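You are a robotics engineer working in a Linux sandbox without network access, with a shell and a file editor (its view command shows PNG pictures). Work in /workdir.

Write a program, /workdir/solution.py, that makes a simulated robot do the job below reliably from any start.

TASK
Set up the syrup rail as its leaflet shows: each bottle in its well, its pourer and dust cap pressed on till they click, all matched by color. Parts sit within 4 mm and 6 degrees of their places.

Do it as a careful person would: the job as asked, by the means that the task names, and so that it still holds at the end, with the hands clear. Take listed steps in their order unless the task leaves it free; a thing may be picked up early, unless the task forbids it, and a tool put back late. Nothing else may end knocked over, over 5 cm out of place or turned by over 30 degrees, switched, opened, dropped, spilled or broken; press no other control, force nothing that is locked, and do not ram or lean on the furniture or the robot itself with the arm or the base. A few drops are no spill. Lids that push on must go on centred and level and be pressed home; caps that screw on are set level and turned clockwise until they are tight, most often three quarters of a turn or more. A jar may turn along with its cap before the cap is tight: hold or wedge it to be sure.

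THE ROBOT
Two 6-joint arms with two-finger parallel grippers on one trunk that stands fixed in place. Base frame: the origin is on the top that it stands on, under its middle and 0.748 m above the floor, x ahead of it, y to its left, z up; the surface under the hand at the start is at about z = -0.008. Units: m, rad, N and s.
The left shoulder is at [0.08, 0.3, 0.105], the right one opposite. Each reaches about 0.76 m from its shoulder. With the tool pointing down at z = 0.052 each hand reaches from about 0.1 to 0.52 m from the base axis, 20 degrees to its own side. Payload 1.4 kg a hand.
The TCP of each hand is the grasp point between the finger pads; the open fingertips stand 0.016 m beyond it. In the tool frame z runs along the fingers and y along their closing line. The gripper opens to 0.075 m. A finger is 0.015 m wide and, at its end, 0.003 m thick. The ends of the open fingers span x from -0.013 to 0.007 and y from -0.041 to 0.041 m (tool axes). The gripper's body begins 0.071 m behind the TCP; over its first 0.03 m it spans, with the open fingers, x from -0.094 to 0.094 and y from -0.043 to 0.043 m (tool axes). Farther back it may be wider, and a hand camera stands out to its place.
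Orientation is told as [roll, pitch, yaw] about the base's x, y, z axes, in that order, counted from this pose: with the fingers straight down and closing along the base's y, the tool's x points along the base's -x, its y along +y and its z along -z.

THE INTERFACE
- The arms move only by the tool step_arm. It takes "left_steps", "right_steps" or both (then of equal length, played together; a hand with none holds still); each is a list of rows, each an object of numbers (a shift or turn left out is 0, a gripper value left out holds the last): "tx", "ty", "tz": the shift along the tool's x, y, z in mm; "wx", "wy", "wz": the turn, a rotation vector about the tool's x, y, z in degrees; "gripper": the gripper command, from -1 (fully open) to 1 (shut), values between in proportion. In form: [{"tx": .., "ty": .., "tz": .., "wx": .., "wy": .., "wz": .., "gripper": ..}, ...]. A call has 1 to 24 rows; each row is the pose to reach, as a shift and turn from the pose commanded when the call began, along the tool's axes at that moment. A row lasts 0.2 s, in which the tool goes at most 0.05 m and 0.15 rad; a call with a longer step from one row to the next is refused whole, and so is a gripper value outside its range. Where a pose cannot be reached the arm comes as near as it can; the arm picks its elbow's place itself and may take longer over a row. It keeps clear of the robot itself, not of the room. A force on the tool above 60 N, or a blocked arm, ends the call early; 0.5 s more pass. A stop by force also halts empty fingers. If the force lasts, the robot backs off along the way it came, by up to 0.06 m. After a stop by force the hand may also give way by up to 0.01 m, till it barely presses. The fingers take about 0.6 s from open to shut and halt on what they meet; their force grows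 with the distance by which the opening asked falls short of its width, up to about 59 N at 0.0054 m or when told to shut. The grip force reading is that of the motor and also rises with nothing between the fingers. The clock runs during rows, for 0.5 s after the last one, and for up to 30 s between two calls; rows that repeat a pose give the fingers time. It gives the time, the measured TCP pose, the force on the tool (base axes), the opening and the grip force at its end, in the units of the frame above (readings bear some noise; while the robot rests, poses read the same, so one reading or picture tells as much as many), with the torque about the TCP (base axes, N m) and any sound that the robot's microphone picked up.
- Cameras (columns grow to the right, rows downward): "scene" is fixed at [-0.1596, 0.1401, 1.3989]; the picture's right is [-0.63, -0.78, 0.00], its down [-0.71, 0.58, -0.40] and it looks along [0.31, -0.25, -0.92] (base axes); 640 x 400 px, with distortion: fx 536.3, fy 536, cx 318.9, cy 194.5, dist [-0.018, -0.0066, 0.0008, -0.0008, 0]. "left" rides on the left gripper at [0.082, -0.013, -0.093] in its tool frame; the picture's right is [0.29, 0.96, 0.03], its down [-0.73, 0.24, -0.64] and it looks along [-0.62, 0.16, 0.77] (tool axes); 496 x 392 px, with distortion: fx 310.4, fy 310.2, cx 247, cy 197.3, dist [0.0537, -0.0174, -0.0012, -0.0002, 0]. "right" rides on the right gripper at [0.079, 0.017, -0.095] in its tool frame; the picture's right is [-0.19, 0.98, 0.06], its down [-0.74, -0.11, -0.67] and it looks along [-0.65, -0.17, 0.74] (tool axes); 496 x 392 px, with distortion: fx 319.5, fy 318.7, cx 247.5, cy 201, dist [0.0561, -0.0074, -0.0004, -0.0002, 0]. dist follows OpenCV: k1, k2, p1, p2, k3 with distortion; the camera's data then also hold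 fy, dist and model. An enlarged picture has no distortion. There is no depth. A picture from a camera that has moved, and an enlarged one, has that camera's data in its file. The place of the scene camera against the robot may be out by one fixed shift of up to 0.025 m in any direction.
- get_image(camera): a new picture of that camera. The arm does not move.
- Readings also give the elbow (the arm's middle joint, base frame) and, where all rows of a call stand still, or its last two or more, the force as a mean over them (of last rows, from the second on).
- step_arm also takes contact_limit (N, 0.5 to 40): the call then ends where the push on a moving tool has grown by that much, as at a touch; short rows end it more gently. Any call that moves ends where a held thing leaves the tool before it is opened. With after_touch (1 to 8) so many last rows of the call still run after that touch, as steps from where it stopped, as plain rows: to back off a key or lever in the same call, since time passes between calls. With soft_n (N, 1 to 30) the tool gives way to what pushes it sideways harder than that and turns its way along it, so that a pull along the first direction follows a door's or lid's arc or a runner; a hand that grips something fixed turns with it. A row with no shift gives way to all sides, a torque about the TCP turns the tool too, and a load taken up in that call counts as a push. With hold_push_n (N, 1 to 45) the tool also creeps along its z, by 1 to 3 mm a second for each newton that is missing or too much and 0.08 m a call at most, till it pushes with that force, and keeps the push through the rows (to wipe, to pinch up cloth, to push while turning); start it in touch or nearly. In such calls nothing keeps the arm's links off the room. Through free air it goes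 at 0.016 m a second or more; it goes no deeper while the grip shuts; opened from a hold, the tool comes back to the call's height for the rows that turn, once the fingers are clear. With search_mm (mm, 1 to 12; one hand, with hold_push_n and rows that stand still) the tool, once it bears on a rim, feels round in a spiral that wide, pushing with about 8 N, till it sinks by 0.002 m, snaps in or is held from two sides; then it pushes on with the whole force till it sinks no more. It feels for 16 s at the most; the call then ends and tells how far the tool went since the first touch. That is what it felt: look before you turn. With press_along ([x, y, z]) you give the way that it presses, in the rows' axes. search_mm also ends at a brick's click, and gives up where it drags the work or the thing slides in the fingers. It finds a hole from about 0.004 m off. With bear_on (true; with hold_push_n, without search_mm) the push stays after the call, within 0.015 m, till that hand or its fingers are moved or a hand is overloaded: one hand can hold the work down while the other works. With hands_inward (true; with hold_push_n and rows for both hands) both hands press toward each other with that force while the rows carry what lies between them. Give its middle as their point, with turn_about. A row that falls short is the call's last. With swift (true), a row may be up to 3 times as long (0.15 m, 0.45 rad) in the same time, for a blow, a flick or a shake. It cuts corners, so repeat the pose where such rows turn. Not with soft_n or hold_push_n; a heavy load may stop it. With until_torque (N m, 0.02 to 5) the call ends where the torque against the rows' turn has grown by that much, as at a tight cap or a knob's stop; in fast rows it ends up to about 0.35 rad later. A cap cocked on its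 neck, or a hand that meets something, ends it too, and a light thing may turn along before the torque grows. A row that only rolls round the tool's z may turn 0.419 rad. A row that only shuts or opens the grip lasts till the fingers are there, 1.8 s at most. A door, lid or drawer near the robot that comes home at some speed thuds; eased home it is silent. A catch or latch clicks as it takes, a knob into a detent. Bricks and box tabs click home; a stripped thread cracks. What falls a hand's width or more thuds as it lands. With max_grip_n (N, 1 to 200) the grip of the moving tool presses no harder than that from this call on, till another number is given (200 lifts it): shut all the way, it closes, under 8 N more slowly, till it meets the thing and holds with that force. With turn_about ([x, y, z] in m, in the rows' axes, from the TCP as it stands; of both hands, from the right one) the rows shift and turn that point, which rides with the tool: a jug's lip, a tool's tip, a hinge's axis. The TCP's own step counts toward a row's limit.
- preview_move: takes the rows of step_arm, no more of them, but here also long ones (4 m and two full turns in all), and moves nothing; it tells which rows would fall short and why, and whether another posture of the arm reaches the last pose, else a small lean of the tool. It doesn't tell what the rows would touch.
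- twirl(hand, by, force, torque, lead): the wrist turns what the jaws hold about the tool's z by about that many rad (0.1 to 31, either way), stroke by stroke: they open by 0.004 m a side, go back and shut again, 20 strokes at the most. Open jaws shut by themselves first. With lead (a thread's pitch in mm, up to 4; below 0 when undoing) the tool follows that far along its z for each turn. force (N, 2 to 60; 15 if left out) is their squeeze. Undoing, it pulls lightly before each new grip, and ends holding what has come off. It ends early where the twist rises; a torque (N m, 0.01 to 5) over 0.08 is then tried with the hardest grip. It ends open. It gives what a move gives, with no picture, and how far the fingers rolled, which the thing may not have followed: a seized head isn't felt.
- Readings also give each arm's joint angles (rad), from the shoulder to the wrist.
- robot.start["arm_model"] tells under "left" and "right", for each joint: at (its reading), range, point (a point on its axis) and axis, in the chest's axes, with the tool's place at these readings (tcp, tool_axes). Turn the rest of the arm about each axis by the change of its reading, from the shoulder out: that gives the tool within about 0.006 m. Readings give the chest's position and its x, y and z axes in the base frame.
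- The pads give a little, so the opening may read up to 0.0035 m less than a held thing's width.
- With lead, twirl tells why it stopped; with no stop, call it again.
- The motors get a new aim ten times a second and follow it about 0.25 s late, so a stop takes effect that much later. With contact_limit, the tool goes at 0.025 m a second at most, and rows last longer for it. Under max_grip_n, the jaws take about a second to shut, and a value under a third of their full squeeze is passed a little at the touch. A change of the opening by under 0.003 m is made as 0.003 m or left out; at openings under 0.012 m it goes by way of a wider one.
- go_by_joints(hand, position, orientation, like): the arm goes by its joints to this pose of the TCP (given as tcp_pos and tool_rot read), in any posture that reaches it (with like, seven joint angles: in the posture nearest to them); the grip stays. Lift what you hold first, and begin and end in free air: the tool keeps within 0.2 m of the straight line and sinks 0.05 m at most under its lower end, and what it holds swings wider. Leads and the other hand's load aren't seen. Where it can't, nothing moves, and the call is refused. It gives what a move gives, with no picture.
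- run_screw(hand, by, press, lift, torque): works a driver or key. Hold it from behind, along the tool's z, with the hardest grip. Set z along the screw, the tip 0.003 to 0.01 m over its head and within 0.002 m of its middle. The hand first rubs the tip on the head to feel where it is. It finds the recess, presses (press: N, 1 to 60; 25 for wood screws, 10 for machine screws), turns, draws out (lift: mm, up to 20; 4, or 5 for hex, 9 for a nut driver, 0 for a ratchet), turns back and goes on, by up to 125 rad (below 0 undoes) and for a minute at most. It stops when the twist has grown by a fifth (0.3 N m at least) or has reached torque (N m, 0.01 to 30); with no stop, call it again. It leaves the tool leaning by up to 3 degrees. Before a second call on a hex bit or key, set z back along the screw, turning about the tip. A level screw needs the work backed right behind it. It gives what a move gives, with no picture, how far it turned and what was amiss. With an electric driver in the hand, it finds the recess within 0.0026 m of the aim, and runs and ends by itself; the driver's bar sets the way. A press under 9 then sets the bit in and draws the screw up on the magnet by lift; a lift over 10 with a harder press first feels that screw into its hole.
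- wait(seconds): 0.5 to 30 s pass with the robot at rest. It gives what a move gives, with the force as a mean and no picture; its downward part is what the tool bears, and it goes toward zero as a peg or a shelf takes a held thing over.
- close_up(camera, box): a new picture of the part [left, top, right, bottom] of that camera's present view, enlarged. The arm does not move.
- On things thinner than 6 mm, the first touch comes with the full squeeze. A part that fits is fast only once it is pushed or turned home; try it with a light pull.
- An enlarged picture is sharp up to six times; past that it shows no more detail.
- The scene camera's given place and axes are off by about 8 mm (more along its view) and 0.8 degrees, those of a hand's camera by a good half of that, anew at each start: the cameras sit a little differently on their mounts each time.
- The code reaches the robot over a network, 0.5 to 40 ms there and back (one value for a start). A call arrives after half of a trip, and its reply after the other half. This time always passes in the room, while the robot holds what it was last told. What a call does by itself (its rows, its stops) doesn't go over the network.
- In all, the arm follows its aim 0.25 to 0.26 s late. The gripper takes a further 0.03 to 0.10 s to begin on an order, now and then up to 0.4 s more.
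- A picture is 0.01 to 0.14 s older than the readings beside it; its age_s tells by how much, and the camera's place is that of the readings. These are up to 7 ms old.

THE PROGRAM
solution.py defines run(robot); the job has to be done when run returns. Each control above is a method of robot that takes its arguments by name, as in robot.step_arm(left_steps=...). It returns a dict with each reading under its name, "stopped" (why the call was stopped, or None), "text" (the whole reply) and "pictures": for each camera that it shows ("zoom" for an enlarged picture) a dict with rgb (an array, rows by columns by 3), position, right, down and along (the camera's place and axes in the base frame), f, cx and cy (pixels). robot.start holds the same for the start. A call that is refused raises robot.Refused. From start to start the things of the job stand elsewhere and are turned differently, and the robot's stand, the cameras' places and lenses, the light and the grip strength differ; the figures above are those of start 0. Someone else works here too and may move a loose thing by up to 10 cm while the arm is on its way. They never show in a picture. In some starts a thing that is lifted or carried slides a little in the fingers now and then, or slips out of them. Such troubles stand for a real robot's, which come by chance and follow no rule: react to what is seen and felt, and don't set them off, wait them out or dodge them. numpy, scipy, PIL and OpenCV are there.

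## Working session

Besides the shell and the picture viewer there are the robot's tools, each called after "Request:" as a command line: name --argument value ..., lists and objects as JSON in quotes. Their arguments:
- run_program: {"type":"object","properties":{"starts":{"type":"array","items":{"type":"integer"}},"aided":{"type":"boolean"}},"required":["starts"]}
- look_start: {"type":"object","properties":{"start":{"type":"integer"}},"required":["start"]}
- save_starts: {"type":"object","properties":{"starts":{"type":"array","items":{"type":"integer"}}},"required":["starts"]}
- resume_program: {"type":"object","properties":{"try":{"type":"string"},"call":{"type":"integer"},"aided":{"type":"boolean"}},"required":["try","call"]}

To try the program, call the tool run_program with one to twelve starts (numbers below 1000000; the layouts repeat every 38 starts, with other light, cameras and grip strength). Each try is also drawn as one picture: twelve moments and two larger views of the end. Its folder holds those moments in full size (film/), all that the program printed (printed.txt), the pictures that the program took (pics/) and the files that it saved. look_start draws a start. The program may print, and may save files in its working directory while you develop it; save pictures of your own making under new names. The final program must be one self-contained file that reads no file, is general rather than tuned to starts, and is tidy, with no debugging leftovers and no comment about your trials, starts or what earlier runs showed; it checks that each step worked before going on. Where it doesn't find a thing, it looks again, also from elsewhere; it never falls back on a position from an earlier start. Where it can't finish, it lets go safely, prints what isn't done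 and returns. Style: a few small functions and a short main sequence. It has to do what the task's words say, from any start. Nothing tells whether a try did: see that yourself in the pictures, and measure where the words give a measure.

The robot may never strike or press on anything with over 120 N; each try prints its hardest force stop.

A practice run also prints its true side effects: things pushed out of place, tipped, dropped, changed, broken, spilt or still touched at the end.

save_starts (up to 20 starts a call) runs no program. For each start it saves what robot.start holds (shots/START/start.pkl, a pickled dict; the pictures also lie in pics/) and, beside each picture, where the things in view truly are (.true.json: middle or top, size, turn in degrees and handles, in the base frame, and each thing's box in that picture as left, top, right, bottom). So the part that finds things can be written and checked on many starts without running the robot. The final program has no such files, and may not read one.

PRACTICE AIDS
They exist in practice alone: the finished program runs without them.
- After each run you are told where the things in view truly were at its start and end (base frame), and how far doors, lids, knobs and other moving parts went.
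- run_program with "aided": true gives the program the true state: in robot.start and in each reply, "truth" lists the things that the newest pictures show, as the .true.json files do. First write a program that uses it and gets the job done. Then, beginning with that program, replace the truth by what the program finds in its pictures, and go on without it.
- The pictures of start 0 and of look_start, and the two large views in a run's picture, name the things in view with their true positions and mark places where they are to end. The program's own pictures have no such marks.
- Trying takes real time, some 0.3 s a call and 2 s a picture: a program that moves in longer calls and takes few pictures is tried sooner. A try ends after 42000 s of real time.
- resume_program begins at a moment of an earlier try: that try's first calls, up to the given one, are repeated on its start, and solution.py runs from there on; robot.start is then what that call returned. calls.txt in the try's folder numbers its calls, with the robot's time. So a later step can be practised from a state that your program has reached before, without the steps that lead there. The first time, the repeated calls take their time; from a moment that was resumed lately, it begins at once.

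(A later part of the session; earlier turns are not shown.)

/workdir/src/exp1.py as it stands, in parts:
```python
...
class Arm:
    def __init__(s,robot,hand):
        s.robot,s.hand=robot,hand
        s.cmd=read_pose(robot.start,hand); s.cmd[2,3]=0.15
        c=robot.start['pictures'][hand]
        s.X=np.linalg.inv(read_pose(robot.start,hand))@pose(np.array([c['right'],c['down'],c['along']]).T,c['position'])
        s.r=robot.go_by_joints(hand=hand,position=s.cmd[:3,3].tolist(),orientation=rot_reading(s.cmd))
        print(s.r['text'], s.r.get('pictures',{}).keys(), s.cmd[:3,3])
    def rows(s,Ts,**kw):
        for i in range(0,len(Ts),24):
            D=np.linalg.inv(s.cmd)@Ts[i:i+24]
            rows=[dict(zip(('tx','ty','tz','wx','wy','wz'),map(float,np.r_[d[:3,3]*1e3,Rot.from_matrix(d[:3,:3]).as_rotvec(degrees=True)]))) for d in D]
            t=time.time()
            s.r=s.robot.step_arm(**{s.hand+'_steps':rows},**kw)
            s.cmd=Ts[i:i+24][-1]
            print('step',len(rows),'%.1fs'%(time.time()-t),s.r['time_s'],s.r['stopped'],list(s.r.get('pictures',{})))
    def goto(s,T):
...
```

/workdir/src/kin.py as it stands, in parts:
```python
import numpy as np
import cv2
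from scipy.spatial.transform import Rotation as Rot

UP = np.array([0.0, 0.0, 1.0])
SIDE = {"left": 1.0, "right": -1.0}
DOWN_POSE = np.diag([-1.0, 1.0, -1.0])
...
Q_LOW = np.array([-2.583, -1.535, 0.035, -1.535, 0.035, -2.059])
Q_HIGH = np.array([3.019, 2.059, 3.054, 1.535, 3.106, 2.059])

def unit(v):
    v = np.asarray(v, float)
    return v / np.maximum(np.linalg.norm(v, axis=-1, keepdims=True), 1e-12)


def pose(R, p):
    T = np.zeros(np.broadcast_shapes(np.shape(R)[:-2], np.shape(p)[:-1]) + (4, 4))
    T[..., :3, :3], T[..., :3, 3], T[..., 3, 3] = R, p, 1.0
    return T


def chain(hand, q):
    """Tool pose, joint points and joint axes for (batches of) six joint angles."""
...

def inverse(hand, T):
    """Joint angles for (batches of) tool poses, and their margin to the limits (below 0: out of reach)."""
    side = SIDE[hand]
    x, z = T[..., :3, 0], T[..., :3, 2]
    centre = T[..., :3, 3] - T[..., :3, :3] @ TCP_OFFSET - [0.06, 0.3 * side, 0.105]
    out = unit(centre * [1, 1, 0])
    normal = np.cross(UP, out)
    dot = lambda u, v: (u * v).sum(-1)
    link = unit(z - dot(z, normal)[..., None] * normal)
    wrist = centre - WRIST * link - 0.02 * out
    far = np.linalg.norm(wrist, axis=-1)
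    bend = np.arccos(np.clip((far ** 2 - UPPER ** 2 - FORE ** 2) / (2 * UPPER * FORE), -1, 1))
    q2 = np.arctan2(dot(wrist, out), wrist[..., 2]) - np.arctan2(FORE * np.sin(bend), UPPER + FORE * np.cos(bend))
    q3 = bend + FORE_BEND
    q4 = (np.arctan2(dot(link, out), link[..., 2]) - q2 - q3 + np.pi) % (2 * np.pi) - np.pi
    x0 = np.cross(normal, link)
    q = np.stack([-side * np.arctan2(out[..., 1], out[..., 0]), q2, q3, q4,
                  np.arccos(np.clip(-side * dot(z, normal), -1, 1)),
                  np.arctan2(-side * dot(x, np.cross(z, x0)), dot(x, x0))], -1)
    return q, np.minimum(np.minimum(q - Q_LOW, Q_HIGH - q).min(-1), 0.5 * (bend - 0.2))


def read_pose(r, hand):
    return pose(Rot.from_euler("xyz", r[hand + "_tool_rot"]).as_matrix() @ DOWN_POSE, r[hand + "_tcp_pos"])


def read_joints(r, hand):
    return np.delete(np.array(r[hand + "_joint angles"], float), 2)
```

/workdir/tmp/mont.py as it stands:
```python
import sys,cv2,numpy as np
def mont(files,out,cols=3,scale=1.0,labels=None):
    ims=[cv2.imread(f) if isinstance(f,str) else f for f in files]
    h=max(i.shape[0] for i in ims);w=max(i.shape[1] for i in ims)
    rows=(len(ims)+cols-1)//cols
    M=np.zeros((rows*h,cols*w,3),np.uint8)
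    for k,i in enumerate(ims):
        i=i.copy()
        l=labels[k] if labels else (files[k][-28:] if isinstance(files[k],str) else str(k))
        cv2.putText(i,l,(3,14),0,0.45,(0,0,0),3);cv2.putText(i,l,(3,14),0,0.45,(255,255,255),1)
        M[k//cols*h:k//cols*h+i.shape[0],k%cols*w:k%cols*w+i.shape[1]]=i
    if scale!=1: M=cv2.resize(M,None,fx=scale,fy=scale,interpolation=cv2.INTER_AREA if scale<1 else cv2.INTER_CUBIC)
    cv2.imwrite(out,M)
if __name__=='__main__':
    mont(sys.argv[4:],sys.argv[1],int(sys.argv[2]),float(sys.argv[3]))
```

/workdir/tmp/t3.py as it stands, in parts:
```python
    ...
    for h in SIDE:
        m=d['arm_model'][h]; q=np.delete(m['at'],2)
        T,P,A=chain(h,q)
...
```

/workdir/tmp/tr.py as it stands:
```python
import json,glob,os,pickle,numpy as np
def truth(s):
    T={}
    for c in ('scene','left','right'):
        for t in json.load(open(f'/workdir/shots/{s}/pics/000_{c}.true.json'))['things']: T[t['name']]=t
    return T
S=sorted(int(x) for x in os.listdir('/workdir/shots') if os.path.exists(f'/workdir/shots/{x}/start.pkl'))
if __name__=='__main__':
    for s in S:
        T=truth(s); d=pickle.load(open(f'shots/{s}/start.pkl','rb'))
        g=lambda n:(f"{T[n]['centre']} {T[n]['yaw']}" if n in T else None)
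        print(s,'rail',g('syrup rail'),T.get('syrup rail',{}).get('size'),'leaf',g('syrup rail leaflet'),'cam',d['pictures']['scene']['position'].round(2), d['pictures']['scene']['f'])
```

```bash
cd /workdir; cat > tmp/kp.py <<'E'
import sys,pickle; sys.path[:0]=['tmp','src']
from kin import *
np.set_printoptions(precision=3,suppress=True,linewidth=220)
start,log=pickle.load(open(sys.argv[1]+'/log.pkl','rb'))
h='right'
for key in('r','r0'):
    E=[];Tq=[]
    for l in log:
        r=l[key];q=read_joints(r,h);T,P,A=chain(h,q)
        J=np.c_[np.cross(A,T[:3,3]-P),A]
        Tq.append(-J@np.r_[r[h+'_force'],r[h+'_ft_torque']]);E.append(l['q']-q)
    E=np.array(E);Tq=np.array(Tq)
    for j in range(6):
        c=np.polyfit(E[:,j],Tq[:,j],1); print(j,c,np.std(Tq[:,j]-np.polyval(c,E[:,j])).round(3),(np.sort(E[:,j])*1000).round().astype(int)[::2])
print(np.std([inverse(h,read_pose(l['r'],h))[0]-read_joints(l['r'],h) for l in log],0)*1e3)
print(np.std([read_pose(l['r'],h)[:3,3]-chain(h,read_joints(l['r'],h))[0][:3,3] for l in log],0)*1e3)
for l in log[:5]: print([l['r'][k] for k in('left_tcp_pos','left_tool_rot','left_joint angles','left_force')])
E
python3 tmp/kp.py runs/006_start2
```

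```text
0 [28.97  -0.003] 0.311 [-16  -9  -8  -7  -6  -5  -4  -3   0   1   3   3   4   5   5   5   5   6   6   7   8  10  11]
1 [-12.7    -0.055] 0.422 [-18 -16 -15 -14 -14 -11 -11  -9  -7  -7  -6  -5   6   7  10  10  11  12  13  14  16  18  23]
2 [56.511 -0.037] 0.397 [-30 -25 -22 -18 -18 -17 -16 -15 -14 -11 -10  10  11  12  12  13  14  14  15  16  18  20  22]
3 [-14.44   -0.074] 0.552 [-29 -28 -24 -23 -22 -19 -18 -17 -17 -15   2   6  11  12  13  14  16  17  17  19  20  21  24]
4 [-1.496 -0.044] 0.138 [-23 -22 -21 -18 -17 -14 -13 -12 -12  -5   7   9  10  11  12  12  13  14  14  15  17  18  21]
5 [1.835 0.028] 0.084 [-13 -13 -12 -10 -10  -9  -8  -8  -7  -5  -2   4   6   7   7   8   8   9  10  11  11  12  15]
0 [22.436  0.036] 0.294 [-23 -10  -9  -8  -7  -5  -5  -4  -2   0   1   4   5   5   5   5   6   7   7   8  10  11  12]
1 [-14.457  -0.056] 0.477 [-18 -17 -16 -15 -14 -11 -11  -9  -7  -7  -6  -5   7   9  10  10  12  13  14  16  18  19  23]
2 [50.029 -0.063] 0.323 [-30 -25 -23 -22 -20 -19 -18 -18 -17 -15  -9  10  11  13  14  15  15  16  17  17  19  21  24]
3 [-12.144  -0.09 ] 0.479 [-34 -30 -29 -27 -26 -25 -25 -23 -20 -19   2  13  13  14  17  17  18  19  21  22  23  25  32]
4 [-0.557 -0.065] 0.16 [-31 -28 -26 -25 -23 -21 -19 -15 -13  -9  10  11  12  13  15  16  19  20  21  22  22  25  29]
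5 [0.435 0.043] 0.079 [-36 -27 -24 -20 -19 -17 -16 -14 -12  -8  -1   4  11  12  12  13  13  15  15  20  21  24  27]
[1.004 0.833 1.04  1.354 1.154 1.043]
[0.243 0.248 0.278]
[[0.3166, 0.4718, 0.331], [-0.001, -0.824, 0.586], [-0.593, -0.192, 0.0, 1.304, 1.208, 1.564, -0.005], [1.3, 0.4, 3.6]]
[[0.3166, 0.4718, 0.331], [-0.001, -0.824, 0.586], [-0.593, -0.192, 0.0, 1.304, 1.208, 1.564, -0.005], [2.3, 0.3, 3.1]]
[[0.3166, 0.4718, 0.331], [-0.001, -0.824, 0.586], [-0.593, -0.192, 0.0, 1.304, 1.208, 1.564, -0.005], [1.5, -1.0, 3.5]]
[[0.3166, 0.4718, 0.331], [-0.001, -0.824, 0.586], [-0.593, -0.192, 0.0, 1.304, 1.208, 1.564, -0.005], [1.7, 1.5, 2.6]]
[[0.3166, 0.4718, 0.331], [-0.001, -0.824, 0.586], [-0.593, -0.192, 0.0, 1.304, 1.208, 1.564, -0.005], [1.1, 0.4, 3.7]]
```

```bash
cd /workdir; python3 - <<'E'
s=open('src/exp1.py').read()
s=s[:s.index('PTS=')].replace("print(s.r['text'], s.r.get('pictures',{}).keys(), s.cmd[:3,3])","pass").replace("print('step',len(rows),'%.1fs'%(time.time()-t),s.r['time_s'],s.r['stopped'],list(s.r.get('pictures',{})))","s.r['stopped'] and print('STOP',s.r['stopped'])")
open('src/exp0.py','w').write(s)
E
cat > src/exp2.py <<'E'
def tool(p,head,tilt,roll=0,side=0):
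    return pose(Rot.from_euler('z',head).as_matrix()@Rot.from_euler('y',-tilt).as_matrix()@Rot.from_euler('x',side).as_matrix()@DOWN_POSE@Rot.from_euler('z',roll).as_matrix(),p)
def run(robot):
    np.set_printoptions(precision=1,suppress=True,linewidth=200)
    A={h:Arm(robot,h) for h in SIDE}
    rng=np.random.default_rng(1)
    park=np.array([-0.6,-0.2,1.3,1.2,1.57,0])
    for h in SIDE: A[h].goto(chain(h,park*[0,1,1,1,1,1])[0])
    h='right';a=A[h];log=[]
    def note(tag):
        qc=inverse(h,a.cmd)[0]; log.append(dict(tag=tag,qc=qc,r=a.r)); return read_joints(a.r,h)
    def Q(qs): a.rows(chain(h,np.array(qs))[0])
    # finger pictures
    A['left'].goto(tool([.27,.10,.33],-1.5,.87))
    def shoot():
        c=robot.get_image(camera='left')['pictures']['left']; T=read_pose(a.r,h); d=T[:3,3]-.03*T[:3,2]-c['position']; z=d@c['along']
        u,v=c['cx']+c['f']*d@c['right']/z,c['cy']+c['f']*d@c['down']/z
        w=.10*c['f']/z; robot.close_up(camera='left',box=[int(max(0,u-w)),int(max(0,v-w)),int(min(496,u+w)),int(min(392,v+w))])
    a.goto(tool([.33,-.12,.19],0,.3)); shoot()
    a.goto(tool([.33,-.12,.19],0,.3,-1.57)); shoot()
    for g in(-1,-.3,.3,.65,1):
        r=robot.step_arm(right_steps=[dict(gripper=g)]); print(g,r['right_width'],r['right_finger_force'],r['time_s'])
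        robot.close_up(camera='right',box=[120,100,400,300])
    shoot()
    a.goto(tool([.2,-.05,.2],1.2,.8))
    # dither tests
    B=np.array([.006,.014,.016,.018,.015,.009])
    for k in range(12):
        T=tool(np.array([.2,-.02,.15])+rng.uniform(-.03,.03,3),1.2+rng.uniform(-.2,.2),.9+rng.uniform(-.2,.2)); a.goto(T); q=inverse(h,T)[0]
        e0=(note('go')-q)*1e3
        amp=[np.linspace(2.5,1,10),np.linspace(2,1,6),np.linspace(1.8,.9,12),np.linspace(3,1.2,8)][k%4]
        sg=(-1.)**np.arange(len(amp)) if k%4!=2 else (-1.)**(np.arange(len(amp))//2)
        Q([q+B*[1,1,-1,1,1,1]*m for m in amp*sg]+[q]); print(k%4,e0,(note('dith')-q)*1e3,(read_pose(a.r,h)-T)[:3,3]*1e3)
    # hysteresis
    for d in [1,1,1,.25,.25,.25,-.5,-.5,-.5,-.5,-.25,-.25,-.25,-.1,-.1,-.1]:
        q=q+B*d; Q([q]); print('hy',d,(note('hy')-q)*1e3,a.r['right_force'])
    # stiffness
    for T in (tool([.16,.05,.03],1.3,.8),tool([.17,.02,.03],1.3,.2,1.3,.6)):
        a.goto(pose(T[:3,:3],T[:3,3]+[0,0,.1]));a.goto(T)
        for k in range(22):
            T=pose(T[:3,:3],T[:3,3]-[0,0,.005]); a.rows(T[None].repeat(2,0)); q=inverse(h,T)[0]
            print('st',(note('st')-q)*1e3,(read_pose(a.r,h))[:3,3]*1e3,a.r['right_force'],a.r['right_ft_torque'])
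            if a.r['right_force'][2]>35 or a.r['stopped']: break
        a.goto(pose(T[:3,:3],T[:3,3]*[1,1,0]+[0,0,.15]))
    pickle.dump((robot.start,log),open('log.pkl','wb'))
E
cat src/kin.py src/exp0.py src/exp2.py > solution.py
```

```text
(no output)
```

Request:
run_program --starts '[2]'

```text
start 2: the program ran to its end; ended at 142 s after 100 calls; force stops 0; side effects: none; picture: runs/007_start2/film.png
truly, at the start (base frame, m): syrup rail middle [0.301, 0.08, 0.022], turned -68.0 degrees; mint bottle middle [0.37, 0.301, 0.067], turned -156.0 degrees; grenadine bottle middle [0.177, 0.413, 0.075], turned 61.0 degrees; honey bottle middle [0.323, 0.399, 0.075], turned 127.0 degrees; curacao bottle middle [0.195, 0.338, 0.075], turned 78.0 degrees; green pourer middle [0.343, -0.294, 0.021], turned 2.0 degrees; green dust cap middle [0.279, -0.209, 0.014], turned -21.0 degrees; red pourer middle [0.384, -0.2, 0.041], turned -131.0 degrees; red dust cap middle [0.261, -0.395, 0.01], turned -29.0 degrees; yellow pourer middle [0.483, -0.293, 0.013], turned -147.0 degrees; yellow dust cap middle [0.296, -0.153, 0.014], turned -163.0 degrees; blue pourer middle [0.365, -0.165, 0.042], turned 52.0 degrees; blue dust cap middle [0.245, -0.267, 0.014], turned -79.0 degrees; pourer board middle [0.324, -0.257, 0.013], turned -84.0 degrees; syrup bottle board middle [0.259, 0.369, 0.007], turned -110.0 degrees; syrup rail leaflet middle [0.565, 0.109, 0.13], turned -85.0 degrees
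truly, at the end (base frame, m): syrup rail middle [0.303, 0.081, 0.022], turned -67.0 degrees; mint bottle middle [0.37, 0.301, 0.067], turned -156.0 degrees; grenadine bottle middle [0.177, 0.413, 0.075], turned 61.0 degrees; honey bottle middle [0.323, 0.399, 0.075], turned 127.0 degrees; curacao bottle middle [0.195, 0.338, 0.075], turned 78.0 degrees; green pourer middle [0.343, -0.294, 0.021], turned 2.0 degrees; green dust cap middle [0.279, -0.209, 0.014], turned -21.0 degrees; red pourer middle [0.384, -0.2, 0.041], turned -131.0 degrees; red dust cap middle [0.261, -0.395, 0.01], turned -29.0 degrees; yellow pourer middle [0.483, -0.293, 0.013], turned -147.0 degrees; yellow dust cap middle [0.296, -0.153, 0.014], turned -163.0 degrees; blue pourer middle [0.365, -0.165, 0.042], turned 52.0 degrees; blue dust cap middle [0.245, -0.267, 0.014], turned -79.0 degrees; pourer board middle [0.324, -0.257, 0.013], turned -84.0 degrees; syrup rail leaflet middle [0.565, 0.109, 0.13], turned -85.0 degrees; syrup bottle board middle [0.259, 0.369, 0.007], turned -110.0 degrees
[-0.2, 0.8, 2.1] [-0.05, 0.04, 0.05]
st [ -2.1 -22.4 -11.1  24.9 -10.7  -3.1] [159.4  51.5   8.3] [-1.3, -4.8, 9.0] [-0.03, -0.06, 0.01]
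st [ -2.1 -41.  -13.   37.4 -10.7  -3.1] [159.4  51.5   8. ] [-3.6, -10.4, 15.2] [-0.1, 0.03, 0.02]
st [ -0.1 -60.2 -12.4  49.  -10.7  -3.1] [159.2  51.8   7.4] [-3.0, -15.0, 20.3] [-0.07, 0.07, 0.06]
st [ -2.1 -76.  -11.4  56.8 -10.7  -3.1] [159.7  51.6   7. ] [-4.2, -18.2, 24.4] [-0.04, 0.05, 0.0]
st [ -0.1 -87.3 -11.9  70.7  -8.7  -2.1] [158.7  50.8   3.5] [-5.3, -24.6, 29.8] [-0.03, 0.09, 0.06]
st [  -0.1 -106.2   -9.    78.6   -8.7   -2.1] [158.9  50.7   3.1] [-7.0, -30.5, 35.5] [-0.04, 0.09, 0.04]
st [  2.4 -22.1  -7.   18.3  15.1  -7.8] [170.7  19.3  31.7] [0.0, -0.4, 2.0] [-0.04, -0.11, -0.06]
st [  2.4 -28.6 -10.8  28.6   5.1  -7.8] [169.8  19.7  30.8] [-0.6, -0.4, 3.5] [-0.01, -0.23, -0.08]
st [  2.4 -29.3 -10.3  38.8  -1.9 -11.8] [168.2  18.9  27.6] [-1.7, -1.0, 4.3] [-0.02, -0.39, -0.1]
st [  1.4 -39.4 -15.3  53.   -8.9 -11.8] [167.8  19.3  27.8] [-1.8, -2.6, 7.2] [0.07, -0.81, -0.33]
st [  1.4 -47.7 -22.1  70.  -15.9 -11.8] [167.4  19.8  28.2] [-2.2, -5.0, 10.6] [0.1, -1.08, -0.55]
st [ -0.6 -57.3 -19.4  75.9 -33.9 -16.8] [165.9  20.3  28. ] [-3.6, -5.9, 12.8] [0.27, -1.44, -0.73]
st [ -0.6 -66.1 -20.4  83.7 -45.9 -19.8] [164.7  20.7  27. ] [-4.1, -6.1, 13.3] [0.25, -1.57, -0.75]
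st [  1.4 -61.2 -15.   90.4 -50.9 -25.8] [162.1  18.8  21.2] [-4.9, -7.2, 12.9] [0.34, -1.77, -0.9]
st [  1.4 -72.6 -20.2 107.  -50.9 -25.8] [162.1  18.9  21.1] [-5.1, -6.1, 16.0] [0.31, -2.12, -0.99]
st [  1.4 -84.2 -22.  118.5 -57.9 -25.8] [161.6  19.3  20.8] [-5.4, -9.8, 18.4] [0.35, -2.43, -1.18]
st [  1.4 -94.1 -26.5 132.8 -61.9 -25.8] [161.4  19.7  20.8] [-7.5, -11.2, 22.0] [0.51, -2.79, -1.48]
st [  2.4 -85.2 -18.6 130.1 -76.9 -31.8] [158.   19.4  13.6] [-5.3, -6.3, 20.2] [-0.23, -2.49, -0.6]
st [  2.4 -96.6 -22.3 146.1 -76.9 -30.8] [158.   19.4  13.5] [-7.3, -7.5, 23.7] [-0.27, -2.64, -0.66]
st [   2.4 -107.1  -25.7  162.1  -76.9  -30.8] [158.1  19.5  12.8] [-7.6, -10.3, 27.5] [-0.17, -3.2, -1.0]
st [   2.4 -115.   -28.6  175.8  -76.9  -30.8] [157.7  19.   11.2] [-7.2, -11.3, 26.8] [-0.13, -3.23, -1.16]
st [   2.4 -124.   -31.2  191.5  -76.9  -30.8] [157.4  18.8  10.5] [-8.9, -11.8, 31.0] [-0.38, -3.76, -1.06]
st [   2.4 -137.2  -33.5  206.9  -76.9  -30.8] [157.4  18.8  10.4] [-8.8, -10.9, 32.3] [-0.38, -3.95, -1.17]
st [   2.4 -150.7  -35.3  222.2  -76.9  -30.8] [157.3  18.8  10.3] [-10.1, -15.7, 36.7] [-0.37, -4.52, -1.41]
```

```bash
cd /workdir; head -42 runs/007_start2/printed.txt | cut -c1-200;  python3 tmp/mont.py tmp/a.png 4 1 $(ls runs/007_start2/pics/*zoom*.png | head -12)
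cat > tmp/kp.py <<'E'
import sys,pickle; sys.path[:0]=['tmp','src']
from kin import *
np.set_printoptions(precision=2,suppress=True,linewidth=220)
start,log=pickle.load(open(sys.argv[1]+'/log.pkl','rb'))
h='right'
for l in log[-28::2]:
  if l['tag']=='st':
    r=l['r'];q=read_joints(r,h);T,P,A=chain(h,q)
    J=np.c_[np.cross(A,T[:3,3]-P),A]
    print((l['qc']-q)*1e3,-J@np.r_[r[h+'_force'],r[h+'_ft_torque']])
E
python3 tmp/kp.py runs/007_start2
```

```text
-1 0.075 0.0 19.1
-0.3 0.049 0.0 20.1
0.3 0.026 0.1 21.0
0.65 0.013 0.0 22.0
1 0.0 44.0 22.9
0 [-13.6  -9.2 -15.   27.3  10.5   9.5] [-2.6  2.8 -2.  10.3  5.5  2.5] [ 1.1 -1.9 -1.5]
1 [ -2.7 -10.8  24.4 -25.4 -12.8  -9.8] [ 1.3  4.2  5.4 -6.4 -0.8 -0.8] [ 0.2  0.4 -2.5]
2 [  6.8  16.1 -21.2  26.8  20.1  13.8] [ 1.8  1.1  2.8  3.8  3.1 -0.2] [-1.  -0.9 -2.1]
3 [-10.4  14.9 -15.7 -21.9 -19.5 -16.7] [-0.4  0.9 -0.7 -0.9 -0.5 -0.7] [0.2 0.4 0.5]
0 [  4.8  12.1 -13.7  24.   20.5  13.6] [ 0.8  0.1 -5.7 12.   4.5  3.6] [ 0.2 -0.4  0.4]
1 [ -8.8 -10.1 -15.2  25.6 -24.7 -11.7] [ 0.2  3.9 -4.2  6.6 -2.7  0.3] [-0.2  0.1 -0.3]
2 [  1.3   8.4  20.  -21.3  17.6  13.7] [-0.7  0.4  4.   3.7  3.6  0.7] [-0.3 -1.1 -2.2]
3 [  3.6 -10.9  20.8 -22.1 -15.2  -9.5] [ 3.6  3.1 -1.2 -1.1  3.8 -0.5] [ 0.3  0.9 -0.4]
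0 [ -5.6  15.7 -18.1  29.7 -18.5  -9.9] [-2.6  5.7 -4.1 10.7 -2.5  0.1] [ 0.  -0.4 -1.5]
1 [ -8.5  13.5  -2.  -32.5 -22.1 -13.5] [ -4.5  -1.5   0.  -11.5  -8.1  -2.5] [1.1 1.6 3. ]
2 [  3.3 -16.9  24.5 -21.6  14.9  11.9] [-1.7 -0.9  5.5  1.4  0.9 -3.1] [-0.2 -1.3 -1.9]
3 [-14.2  14.   13.3 -19.  -20.7 -14.8] [ 1.8 -1.   2.3 -0.   1.3 -2.8] [-0.5 -0.6 -0.9]
hy 1 [ -0.2 -14.  -13.7 -16.   -8.7  -9.8] [0.9, 0.3, 1.3]
hy 1 [ -5.2 -21.   -1.7 -25.  -14.7  -6.8] [0.5, -0.7, 0.6]
hy 1 [ -4.2 -15.   -6.7 -26.  -13.7  -8.8] [0.8, -0.3, 1.0]
hy 0.25 [ -5.7 -13.5  -8.7 -23.5 -14.4  -9. ] [1.1, 0.0, 1.7]
hy 0.25 [ -1.2 -15.   -5.7 -24.  -11.2  -4.3] [-0.5, -0.2, 0.9]
hy 0.25 [ -1.7 -12.5  -9.7 -16.5 -10.9  -6.5] [-0.2, -0.7, 0.0]
hy -0.5 [ 5.3 -5.5 -1.7 -7.5 -0.4 -1. ] [0.4, -1.2, 0.8]
hy -0.5 [4.3 0.5 6.3 1.5 4.1 3.5] [-0.3, -0.2, -1.1]
hy -0.5 [ 4.3  7.5 14.3 10.5  9.6  8. ] [-0.2, -0.3, -0.6]
hy -0.5 [ 5.3 14.5 15.3 19.5 15.1 11.5] [-0.9, 0.1, -2.4]
hy -0.25 [ 6.8 14.  15.3 24.  13.8  9.7] [-0.6, 0.3, -1.8]
hy -0.25 [ 6.3 14.5 19.3 25.5 17.6 12. ] [-0.4, -0.3, -2.4]
hy -0.25 [ 0.8 13.  20.3 21.   9.3  5.2] [-1.0, 0.0, -1.8]
hy -0.1 [ 0.4 14.4 15.9 20.8  6.8  6.1] [-1.1, 0.1, -2.9]
hy -0.1 [ 1.  15.8 16.5 22.6  8.3  7. ] [-0.3, -0.8, -2.2]
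hy -0.1 [ 2.6 13.2 18.1 19.4  9.8  7.9] [0.1, 0.3, -2.0]
st [ -2.1 -15.8 -14.8  23.  -11.7  -3.1] [159.5  51.7  31.9] [0.0, -0.3, 1.1] [-0.08, 0.0, 0.02]
st [ -4.1 -12.6 -14.7  20.6 -11.7  -3.1] [160.3  52.3  26.9] [0.2, 1.3, 2.3] [-0.06, 0.05, 0.01]
st [ -4.1 -14.9 -17.1  21.4 -10.7  -3.1] [160.2  52.5  22.2] [1.0, 0.0, 1.4] [-0.07, 0.01, 0.05]
st [ -4.1 -13.8 -13.2  20.4 -10.7  -3.1] [160.1  52.1  16.7] [0.2, 0.2, 2.7] [-0.05, 0.04, -0.02]
st [ -2.1 -13.3 -11.9  17.5 -10.7  -3.1] [160.  52.  11.] [-0.2, 0.8, 2.1] [-0.05, 0.04, 0.05]
st [ -2.1 -22.4 -11.1  24.9 -10.7  -3.1] [159.4  51.5   8.3] [-1.3, -4.8, 9.0] [-0.03, -0.06, 0.01]
st [ -2.1 -41.  -13.   37.4 -10.7  -3.1] [159.4  51.5   8. ] [-3.6, -10.4, 15.2] [-0.1, 0.03, 0.02]
st [ -0.1 -60.2 -12.4  49.  -10.7  -3.1] [159.2  51.8   7.4] [-3.0, -15.0, 20.3] [-0.07, 0.07, 0.06]
st [ -2.1 -76.  -11.4  56.8 -10.7  -3.1] [159.7  51.6   7. ] [-4.2, -18.2, 24.4] [-0.04, 0.05, 0.0]
[  4.08  12.59  14.66 -20.63  11.68   3.09] [-0.07  0.83  1.18  0.52  0.06 -0.02]
[  4.08  13.82  13.19 -20.39  10.68   3.09] [ 0.07  0.9   0.95  0.38 -0.02 -0.03]
[  2.08  22.37  11.12 -24.87  10.68   3.09] [ 0.01  2.61  1.21  0.3  -0.03  0.05]
[  0.08  60.23  12.39 -49.    10.68   3.09] [ 0.37  5.44  1.24 -0.1  -0.07  0.04]
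[  0.08  87.35  11.92 -70.66   8.68   2.09] [ 0.51  7.67  0.72 -0.55 -0.1   0.03]
[ -2.35  22.1    6.95 -18.3  -15.07   7.83] [ 0.1   0.61  0.29 -0.12  0.1  -0.05]
[ -2.35  29.33  10.26 -38.83   1.93  11.83] [-0.33  1.35  0.38 -0.33  0.27  0.01]
[ -1.35  47.68  22.07 -69.99  15.93  11.83] [ 0.38  3.48  0.93 -0.75  0.35 -0.  ]
[  0.65  66.11  20.38 -83.73  45.93  19.83] [ 0.07  4.53  1.16 -0.8   0.53  0.11]
[  -1.35   72.59   20.2  -107.03   50.93   25.83] [-0.02  5.57  1.66 -0.7   0.6   0.09]
[  -1.35   94.09   26.51 -132.84   61.93   25.83] [ 0.21  7.44  1.5  -1.39  0.81  0.17]
[  -2.35   96.55   22.33 -146.13   76.93   30.83] [-0.93  7.36  1.78 -1.68  0.86  0.15]
[  -2.35  114.95   28.64 -175.84   76.93   30.83] [-0.03  8.44  1.77 -1.89  0.64  0.15]
[  -2.35  137.24   33.45 -206.94   76.93   30.83] [-0.57 10.2   2.59 -2.08  0.79  0.13]
```

View /workdir/tmp/a.png

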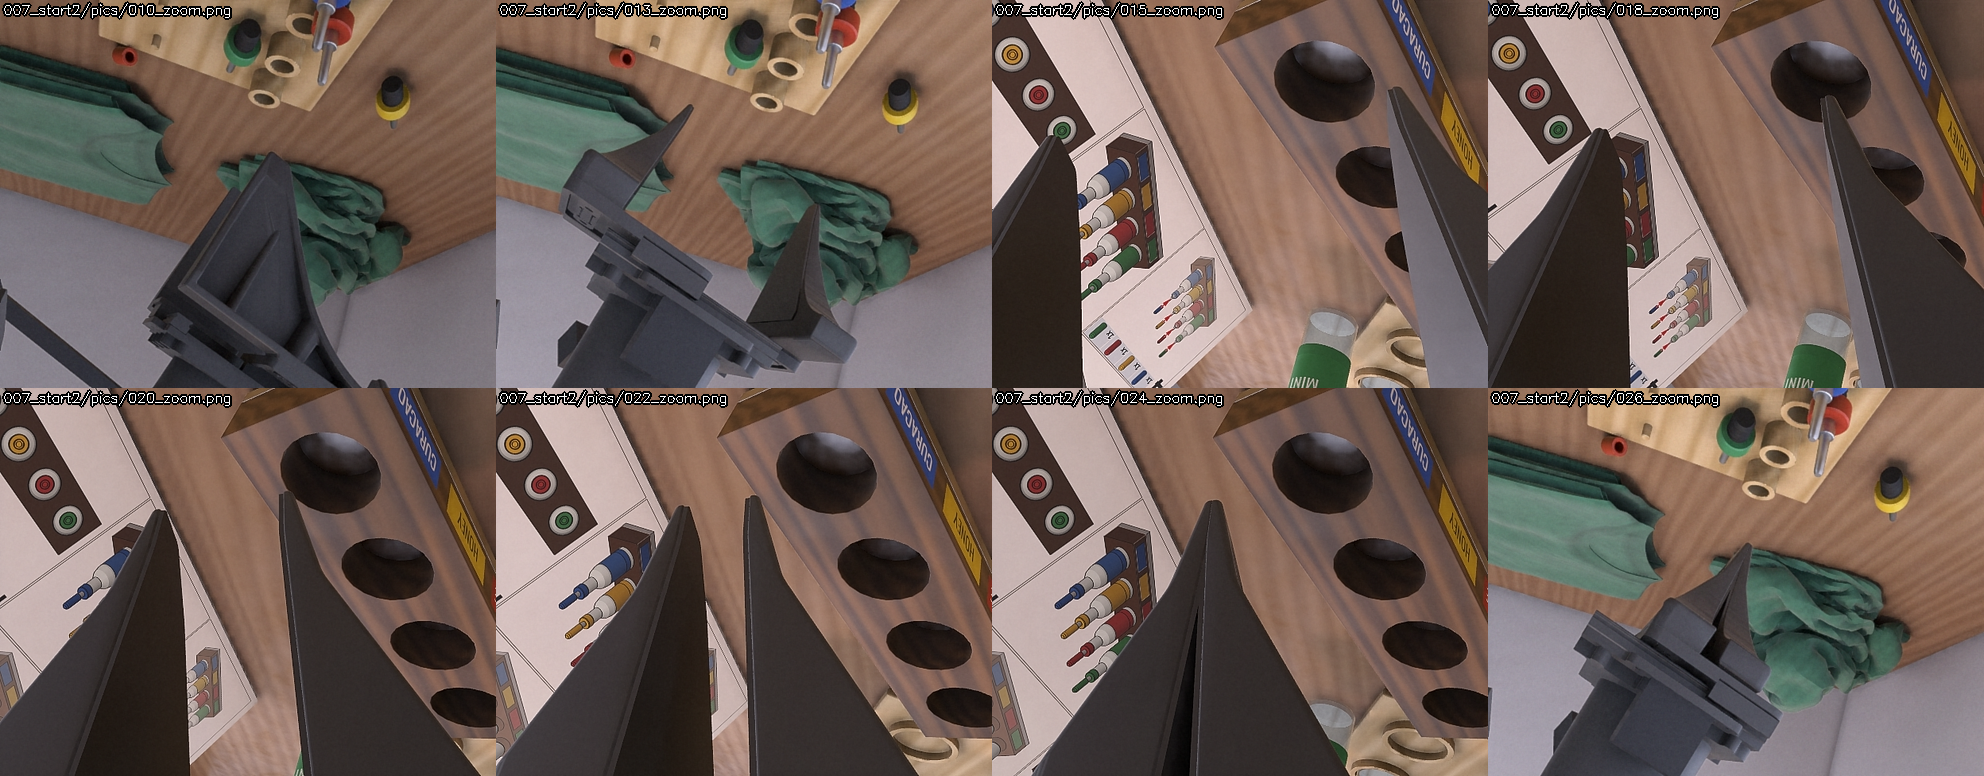

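```bash
cd /workdir
cat > src/arm.py <<'E'


# ---------------------------------------------------------------- solids and clearance

class Trouble(Exception):
    """A step that did not work."""


def twist(v):
    """Pose from a shift and a rotation vector."""
    v = np.asarray(v, float)
    return pose(Rot.from_rotvec(v[..., 3:]).as_matrix(), v[..., :3])


def shifted(T, by):
    return pose(T[..., :3, :3], T[..., :3, 3] + by)


def carry(T, points):
    """Points (n, 3) taken from the frame(s) T into its parent frame."""
    return points @ np.swapaxes(T[..., :3, :3], -1, -2) + T[..., None, :3, 3]


def frame(origin, z, toward=(0.8, 0.6, 0.001)):
    """Pose with the given z axis, whose x axis is as near as can be to `toward`."""
    z = unit(z)
    y = unit(np.cross(z, toward))
    return pose(np.stack(np.broadcast_arrays(np.cross(y, z), y, z), -1), origin)


def flat(x, y, z, yaw):
    return twist([x, y, z, 0, 0, yaw])


class Solid:
    """A box (three half sizes) or a cylinder (radius, half height) about `middle` in the frame T."""

    def __init__(self, T, middle, half):
        self.R, self.middle, self.half = T[:3, :3], T[:3, :3] @ middle + T[:3, 3], np.array(half)

    def distance(self, points):
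        p = (points - self.middle) @ self.R
        if len(self.half) == 2:
            p = np.stack([np.hypot(p[..., 0], p[..., 1]), p[..., 2]], -1)
        d = np.abs(p) - self.half
        return np.sqrt((np.maximum(d, 0) ** 2).sum(-1)) + np.minimum(d.max(-1), 0)


def rod(a, b, radius):
    return Solid(frame((a + b) / 2, b - a), [0, 0, 0], [radius, np.linalg.norm(b - a) / 2 + 0.8 * radius])


# A finger's sections: z, least x, greatest x and thickness (tool axes).
FINGER = np.array([[0.016, -0.004, 0.003, 0.003], [0.008, -0.009, 0.005, 0.004], [0.0, -0.013, 0.007, 0.006],
                   [-0.012, -0.020, 0.008, 0.009], [-0.026, -0.028, 0.009, 0.013], [-0.042, -0.038, 0.010, 0.019],
                   [-0.060, -0.075, 0.011, 0.026]])


def hand_balls(width, mount):
    """Balls (x, y, z, radius in tool axes) that fill the fingers, the gripper's body and its camera."""
    balls = [[x, side * (width + thick) / 2, z - 0.0015, thick / 2] for z, low, high, thick in FINGER
             for side in (-1, 1) for x in np.linspace(low + thick / 2, high - thick / 2, 3)]
    balls += [[x, y, -0.088, 0.02] for x in (-0.078, -0.044, -0.01) for y in (-0.028, 0.028)]
    lens = mount[:3, 3] - 0.012 * mount[:3, 2]
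    balls += [[*lens, 0.02]] + [[*p, 0.012] for p in np.linspace(lens, [-0.02, 0, -0.13], 5)[1:-1]]
    return np.array(balls + [[-0.044, 0, z, 0.034] for z in (-0.12, -0.15, -0.18)])


# ---------------------------------------------------------------- pictures

class Picture:
    """An undistorted picture with its camera's pose."""

    def __init__(self, data, T):
        self.rgb, self.f, self.centre, self.T = data["rgb"], data["f"], np.array([data["cx"], data["cy"]]), T

    def pixels(self, points):
        p = (points - self.T[:3, 3]) @ self.T[:3, :3]
        return self.f * p[..., :2] / np.maximum(p[..., 2:], 1e-4) + self.centre

    def rays(self, pixels):
        d = (np.asarray(pixels, float) - self.centre) / self.f
        return unit(np.concatenate([d, np.ones_like(d[..., :1])], -1)) @ self.T[:3, :3].T


def camera_pose(data):
    return pose(Rot.from_matrix(np.array([data["right"], data["down"], data["along"]]).T).as_matrix(), data["position"])


def sample(image, pixels):
    """Values of an image at an (n, m, 2) array of pixel places."""
    return cv2.remap(image, np.clip(pixels, -9, 9999).astype(np.float32), None, cv2.INTER_LINEAR)


# ---------------------------------------------------------------- one arm

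STIFFNESS = np.array([80.0, 80.0, 80.0, 10.0, 10.0, 10.0])
FRICTION = np.array([0.007, 0.014, 0.016, 0.021, 0.014, 0.009])


def weight_torques(hand, q):
    """Rough torque of the arm's own weight about each joint."""
    T, P, axes = chain(hand, q)
    x, z = T[..., :3, 0], T[..., :3, 2]
    masses = [(1.2, 2, (P[..., 1, :] + P[..., 2, :]) / 2), (1.0, 3, (P[..., 2, :] + P[..., 3, :]) / 2),
              (0.4, 4, P[..., 4, :]), (1.0, 6, P[..., 4, :] + 0.06 * z + 0.012 * x)]
    return sum((np.cross(at[..., None, :] - P, -9.81 * kg * UP) * axes).sum(-1) * (np.arange(6) < joints)
               for kg, joints, at in masses)


class Arm:
    """Moves one arm in true joint angles, which differ from the motors' readings by a calibrated error."""

    def __init__(self, robot, name, room):
        self.robot, self.name, self.room = robot, name, room
        self.lens = robot.start["pictures"][name]
        self.command = np.delete(robot.start["arm_model"][name]["at"], 2)
        self.told_mount = np.linalg.inv(chain(name, self.command)[0]) @ camera_pose(self.lens)
        self.mount = self.told_mount
        self.zero_error, self.flex = np.zeros(6), np.zeros(6)
        self.sag = np.zeros(6)
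        self.held = None
        self.note(robot.start)
        self.reset_command()

    def note(self, reply):
        """Take the joint angles from a reply, sharpened by the finer reading of the tool's place."""
        q = read_joints(reply, self.name)
        J = jacobian(self.name, q)
        miss = np.array(reply[self.name + "_tcp_pos"]) - chain(self.name, q)[0][:3, 3]
        self.reading = q + J.T @ np.linalg.solve(J @ J.T + 0.03 * np.eye(3), miss)
        self.width = reply[self.name + "_width"]
        self.reply = reply

    def error(self, q):
        return self.zero_error + self.flex * weight_torques(self.name, q)

    @property
    def q(self):
        return self.reading + self.error(self.reading)

    @property
    def T(self):
        return chain(self.name, self.q)[0]

    def solve(self, T):
        return inverse(self.name, T, self.zero_error)

    def reset_command(self):
        """Command the place where the arm is, so that the commanded pose is known again."""
        self.command = np.clip(self.reading + self.sag, Q_LOW + 0.005, Q_HIGH - 0.005)
        T = chain(self.name, self.command)[0]
        angles = Rot.from_matrix(T[:3, :3] @ DOWN_POSE).as_euler("xyz")
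        self.note(self.robot.go_by_joints(hand=self.name, position=T[:3, 3].tolist(), orientation=angles.tolist(),
                                          like=np.insert(self.command, 2, 0).tolist()))

    def play(self, path, **options):
        """Send true joint angles as rows; gives the replies' text."""
        path = np.clip(path - self.error(path) + self.sag, Q_LOW + 0.005, Q_HIGH - 0.005)
        text = ""
        for part in np.array_split(path, (len(path) + 23) // 24):
            steps = np.linalg.inv(chain(self.name, self.command)[0]) @ chain(self.name, part)[0]
            numbers = np.c_[steps[:, :3, 3] * 1000, Rot.from_matrix(steps[:, :3, :3]).as_rotvec(degrees=True)]
            rows = [dict(zip(("tx", "ty", "tz", "wx", "wy", "wz"), row)) for row in numbers.tolist()]
            self.note(self.robot.step_arm(**{self.name + "_steps": rows}, **options))
            self.command = part[-1]
            text += self.reply["text"]
            why = self.reply["stopped"]
            if why:
                self.reset_command()
                raise Trouble(f"the {self.name} arm was stopped: {why}")
        return text

    def set_grip(self, width, **options):
        rows = [{"gripper": float(np.clip(1 - 2 * width / 0.075, -1, 1))}]
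        self.note(self.robot.step_arm(**{self.name + "_steps": rows}, **options))

    def solids(self):
        T, P, _ = chain(self.name, self.q)
        return [rod(P[0] - 0.08 * UP, P[0], 0.055), rod(P[1], P[2], 0.05), rod(P[2], P[3], 0.065),
                rod(P[3], P[4], 0.08), Solid(T, [0.005, 0, -0.07], [0.105, 0.065, 0.09])]

    def clearance(self, q, width=None, skip=(), load=None):
        """Least distance of the arm and its load from everything else, for joint angles (n, 6)."""
        T, P, axes = chain(self.name, q)
        balls = hand_balls(self.width if width is None else width, self.mount)
        if load is None and self.held is not None:
            load = self.held.balls()
        if load is not None:
            balls = np.r_[load, balls]
        hand = carry(T, balls[:, :3])
        along = lambda a, b, u: P[:, a, None] + np.array(u)[:, None] * (P[:, b, None] - P[:, a, None])
        motor = P[:, 4] + 0.06 * SIDE[self.name] * axes[:, 4]
        points = np.concatenate([hand, along(2, 3, [0, 0.25, 0.5, 0.75, 1]), motor[:, None]], 1)
        radii = np.r_[balls[:, 3], 0.05, 0.04, 0.035, 0.035, 0.04, 0.04]
        gaps = [(solid.distance(points) - radii).min(1) for solid in self.room.solids(self, skip)]
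        own = np.concatenate([P[:, :1] - 0.06 * UP, along(1, 2, [0, 0.2, 0.4, 0.6, 0.8, 1]), along(2, 3, [0.3, 0.55])], 1)
        apart = np.linalg.norm(hand[:, :-3, None] - own[:, None], axis=-1) - balls[:-3, 3, None] - 0.05
        return np.min(gaps + [apart.min((1, 2))], 0)

    def route(self, goal, room=0.025):
        """Corners of a free way in joint space, from a lazily checked graph of random postures."""
        ends = np.array([self.q, goal])
        least = np.minimum(self.clearance(ends) - 0.002, room)

        def free(a, b):
            q = np.linspace(a, b, 3 + int(np.abs(b - a) @ SWING / 0.012))
            need = (least + 0.15 * np.abs(q[:, None] - ends) @ SWING).min(1)
            return (self.clearance(q) > np.minimum(need, room)).all()

        if free(*ends):
            return ends
        for spread in (0.15, 0.3, 0.5, 0.8):
            q = ends[0] + np.clip(RANDOM.uniform(-0.4, 1.4, (400, 1)), 0, 1) * (goal - ends[0])
            q = np.clip(q + spread * RANDOM.normal([0, -0.5, -0.5, 0, 0, 0], 1, (400, 6)), Q_LOW + 0.25, Q_HIGH - 0.25)
            q[:, 2] = np.maximum(q[:, 2], 0.6)
            nodes = np.r_[ends, q[self.clearance(q) > room + 0.005][:40]]
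            cost = np.linalg.norm((nodes[:, None] - nodes) * SWING, axis=-1) + 0.03
            for _ in range(150):
                before = dijkstra(cost, indices=1, return_predecessors=True)[1]
                if before[0] < 0:
                    break
                way = [0]
                while way[-1] != 1:
                    way.append(before[way[-1]])
                blocked = [(a, b) for a, b in zip(way, way[1:]) if not free(nodes[a], nodes[b])]
                if not blocked:
                    return nodes[way]
                for a, b in blocked:
                    cost[a, b] = cost[b, a] = 0
        raise Trouble(f"the {self.name} arm has no free way")

    def paced(self, q, speed):
        """Rows along a finely given path, eased at both ends."""
        T = chain(self.name, q)[0]
        steps = np.linalg.inv(T[:-1]) @ T[1:]
        rows = np.max([np.linalg.norm(steps[:, :3, 3], axis=1) / (0.2 * speed), np.abs(np.diff(q, axis=0)).max(1) / 0.22,
                       Rot.from_matrix(steps[:, :3, :3]).magnitude() / 0.26], 0)
        clock = np.r_[0, np.cumsum(rows + 1e-9)]
        pace = np.r_[0.5, np.ones(int(clock[-1])), 0.5]
        times = np.cumsum(pace) / pace.sum() * clock[-1]
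        return np.stack([np.interp(times, clock, joint) for joint in q.T], 1)

    def go(self, goal):
        """Travel to joint angles by a free way."""
        corners = self.route(goal)
        self.play(np.concatenate([self.paced(np.linspace(a, b, 30), 0.25) for a, b in zip(corners, corners[1:])]), swift=True)

    def tremble(self, q, sizes):
        """Rows that shake the joints free of their friction while the tool keeps nearly still."""
        signs = np.array(list(itertools.product((1, -1), repeat=6)))[:32] * FRICTION
        best = signs[np.argmin(np.linalg.norm(signs @ jacobian(self.name, q).T, axis=1))]
        return (sizes * (-1.0) ** np.arange(len(sizes)))[:, None] * best

    def settle(self, q):
        self.play(q + self.tremble(q, np.r_[np.linspace(3, 1.2, 8), 0]), swift=True)

    def look(self, target=None, radius=None):
        """A picture of the hand's camera: all that it sees, or enlarged about a target."""
        size = np.array(self.lens["rgb"].shape[1::-1])
        box = np.r_[0, 0, size]
        if target is not None:
            whole = Picture(self.lens, self.T @ self.mount)
            half = np.clip(whole.f * radius / np.linalg.norm(target - whole.T[:3, 3]), 33, size[1] / 2) * size / size[1]
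            middle = np.clip(whole.pixels(target), half, size - half)
            box = np.r_[middle - half, middle + half]
        data = self.robot.close_up(camera=self.name, box=np.round(box).astype(int).tolist())["pictures"]["zoom"]
        reading = inverse(self.name, camera_pose(data) @ np.linalg.inv(self.told_mount))[0]
        picture = Picture(data, chain(self.name, reading + self.error(reading))[0] @ self.mount)
        picture.hand, picture.reading, picture.command, picture.width = self.name, reading, self.command, self.width
        return picture

    def viewpoints(self, target, near, far, count=6000):
        """Random postures in which the camera sees the target ahead of the fingertips, and the camera's places."""
        back = unit(RANDOM.normal(size=(count, 3)) + 0.7 * UP)
        eyes = target + back * RANDOM.uniform(near, far, (count, 1))
        sight = frame(np.zeros(3), RANDOM.uniform([-0.2, -0.42, 1], [0.2, -0.3, 1], (count, 3)))
        cameras = frame(eyes, -back, RANDOM.normal(size=(count, 3))) @ np.linalg.inv(sight)
        q, margin = self.solve(cameras @ np.linalg.inv(self.mount))
        good = np.flatnonzero((margin > 0.08) & (np.sin(q[:, 4]) > 0.4) & (np.abs(q[:, 0]) < 2) & (back[:, 2] > 0))[:600]
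        good = good[self.clearance(q[good]) > 0.03] if len(good) else good
        return q[good], eyes[good]
E
python3 - <<'E'
s=open('/workdir/src/kin.py').read()
s=s.replace("import numpy as np\nimport cv2\n","import itertools\n\nimport cv2\nimport numpy as np\nfrom scipy.sparse.csgraph import dijkstra\n")
s=s.replace("def inverse(hand, T):","def inverse(hand, T, zero_error=0.0):").replace("np.minimum(q - Q_LOW, Q_HIGH - q)","np.minimum(q - zero_error - Q_LOW, Q_HIGH - q + zero_error)")
s=s.replace("\n\n\ndef unit(","\nSWING = np.array([0.5, 0.5, 0.4, 0.25, 0.18, 0.14])\nRANDOM = np.random.default_rng(0)\n\n\ndef unit(")
s=s.replace("def read_pose(",'''def jacobian(hand, q, point=None):
    """How a point that rides with the tool (the TCP unless given) moves with each joint."""
    T, points, axes = chain(hand, q)
    return np.cross(axes, (T[:3, 3] if point is None else point) - points).T


def read_pose(''')
open('/workdir/src/kin.py','w').write(s)
E
cat > src/exp3.py <<'E'

import pickle,time
class Room:
    def __init__(s):
        s.arms={}
        lean=twist([0.39,0,0,0,0.52,0])
        s.fixed=[Solid(np.eye(4),[.6,0,0],[.52,1.5,.15]),Solid(lean,[.2,0,0],[.2,.55,.30]),Solid(np.eye(4),[.75,0,0],[.2,.55,.26]),rod(np.zeros(3),np.array([-.1,0,.6]),.05),Solid(np.eye(4),[0,0,-.5],[2,2,.55])]
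    def solids(s,arm,skip): return s.fixed+[x for a in s.arms.values() if a is not arm for x in a.solids()]
def run(robot):
    t0=time.time()
    room=Room()
    for h in SIDE: room.arms[h]=Arm(robot,h,room)
    A=room.arms
    T={t['name']:np.array(t['centre']) for t in robot.start['truth']}
    park=np.array([-0.5,-0.6,1.9,1.0,1.57,0])
    for a in A.values():
        Tt=a.T@twist([0,0,0,0,-.3,0]); q=a.solve(shifted(Tt,[-.01,0,.09]))[0]
        a.play(a.paced(np.linspace(a.q,q,20),.15),swift=True)
    for a in A.values(): a.go(park)
    out=dict(scene=[],sweep=[],cal=[])
    for box in [[0,0,640,400]]+[[x,y,x+240,y+150] for x in(0,200,400) for y in(0,125,250)]:
        r=robot.close_up(camera='scene',box=box); d=r['pictures']['zoom']; out['scene'].append(Picture(d,camera_pose(d)).__dict__)
    truth={t['name']:t for t in robot.start['truth']}
    for a in A.values():
        sd=SIDE[a.name]
        for x,y in[(.15,.58),(.42,.58),(.55,.3),(.28,.33),(.42,.05),(.17,.05)]:
            p=np.array([x,y*sd,0]); q,e=a.viewpoints(p,.33,.45,20000)
            k=np.argmin(-unit(e-p)[:,2]*2+np.abs(q-a.q)@SWING*.5); a.go(q[k]); robot.wait(seconds=.5); out['sweep'].append(a.look().__dict__)
            print(len(q),unit(e-p)[k].round(2),a.reply['time_s'],round(time.time()-t0))
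        aim=T.get('syrup rail leaflet',np.array([.56,T['syrup rail'][1],.12]))+[-.03,0,-.01]
        q,e=a.viewpoints(aim,.22,.5,30000); ok=(unit(e-aim)@[-.87,0,.5]>.65); q=q[ok]
        sel=[0]
        while len(sel)<16: sel.append(np.argmax(np.linalg.norm((q[:,None]-q[sel])*[1,1,1,1,1,.5],axis=-1).min(1)))
        q=list(q[sel]); print(ok.sum())
        while q:
            g=q.pop(int(np.argmin([np.abs(x-a.q).max() for x in q]))); a.go(g)
            if len(q)%2: a.settle(g)
            else: robot.wait(seconds=.5)
            out['cal'].append(a.look().__dict__); print(len(q)%2,((out['cal'][-1]['reading']-g)*1e3).round(1),a.reply['time_s'],round(time.time()-t0))
            if len(q)%8==0: truth.update({t['name']:t for t in robot.get_image(camera=a.name)['truth']})
        a.go(park)
    truth.update({t['name']:t for t in robot.get_image(camera='scene')['truth']})
    out.update(truth=truth,start=robot.start,mount={h:a.told_mount for h,a in A.items()})
    pickle.dump(out,open('log.pkl','wb'))
    print(' '*3000)
E
cat src/kin.py src/arm.py src/exp3.py > solution.py
```

```text
(no output)
```

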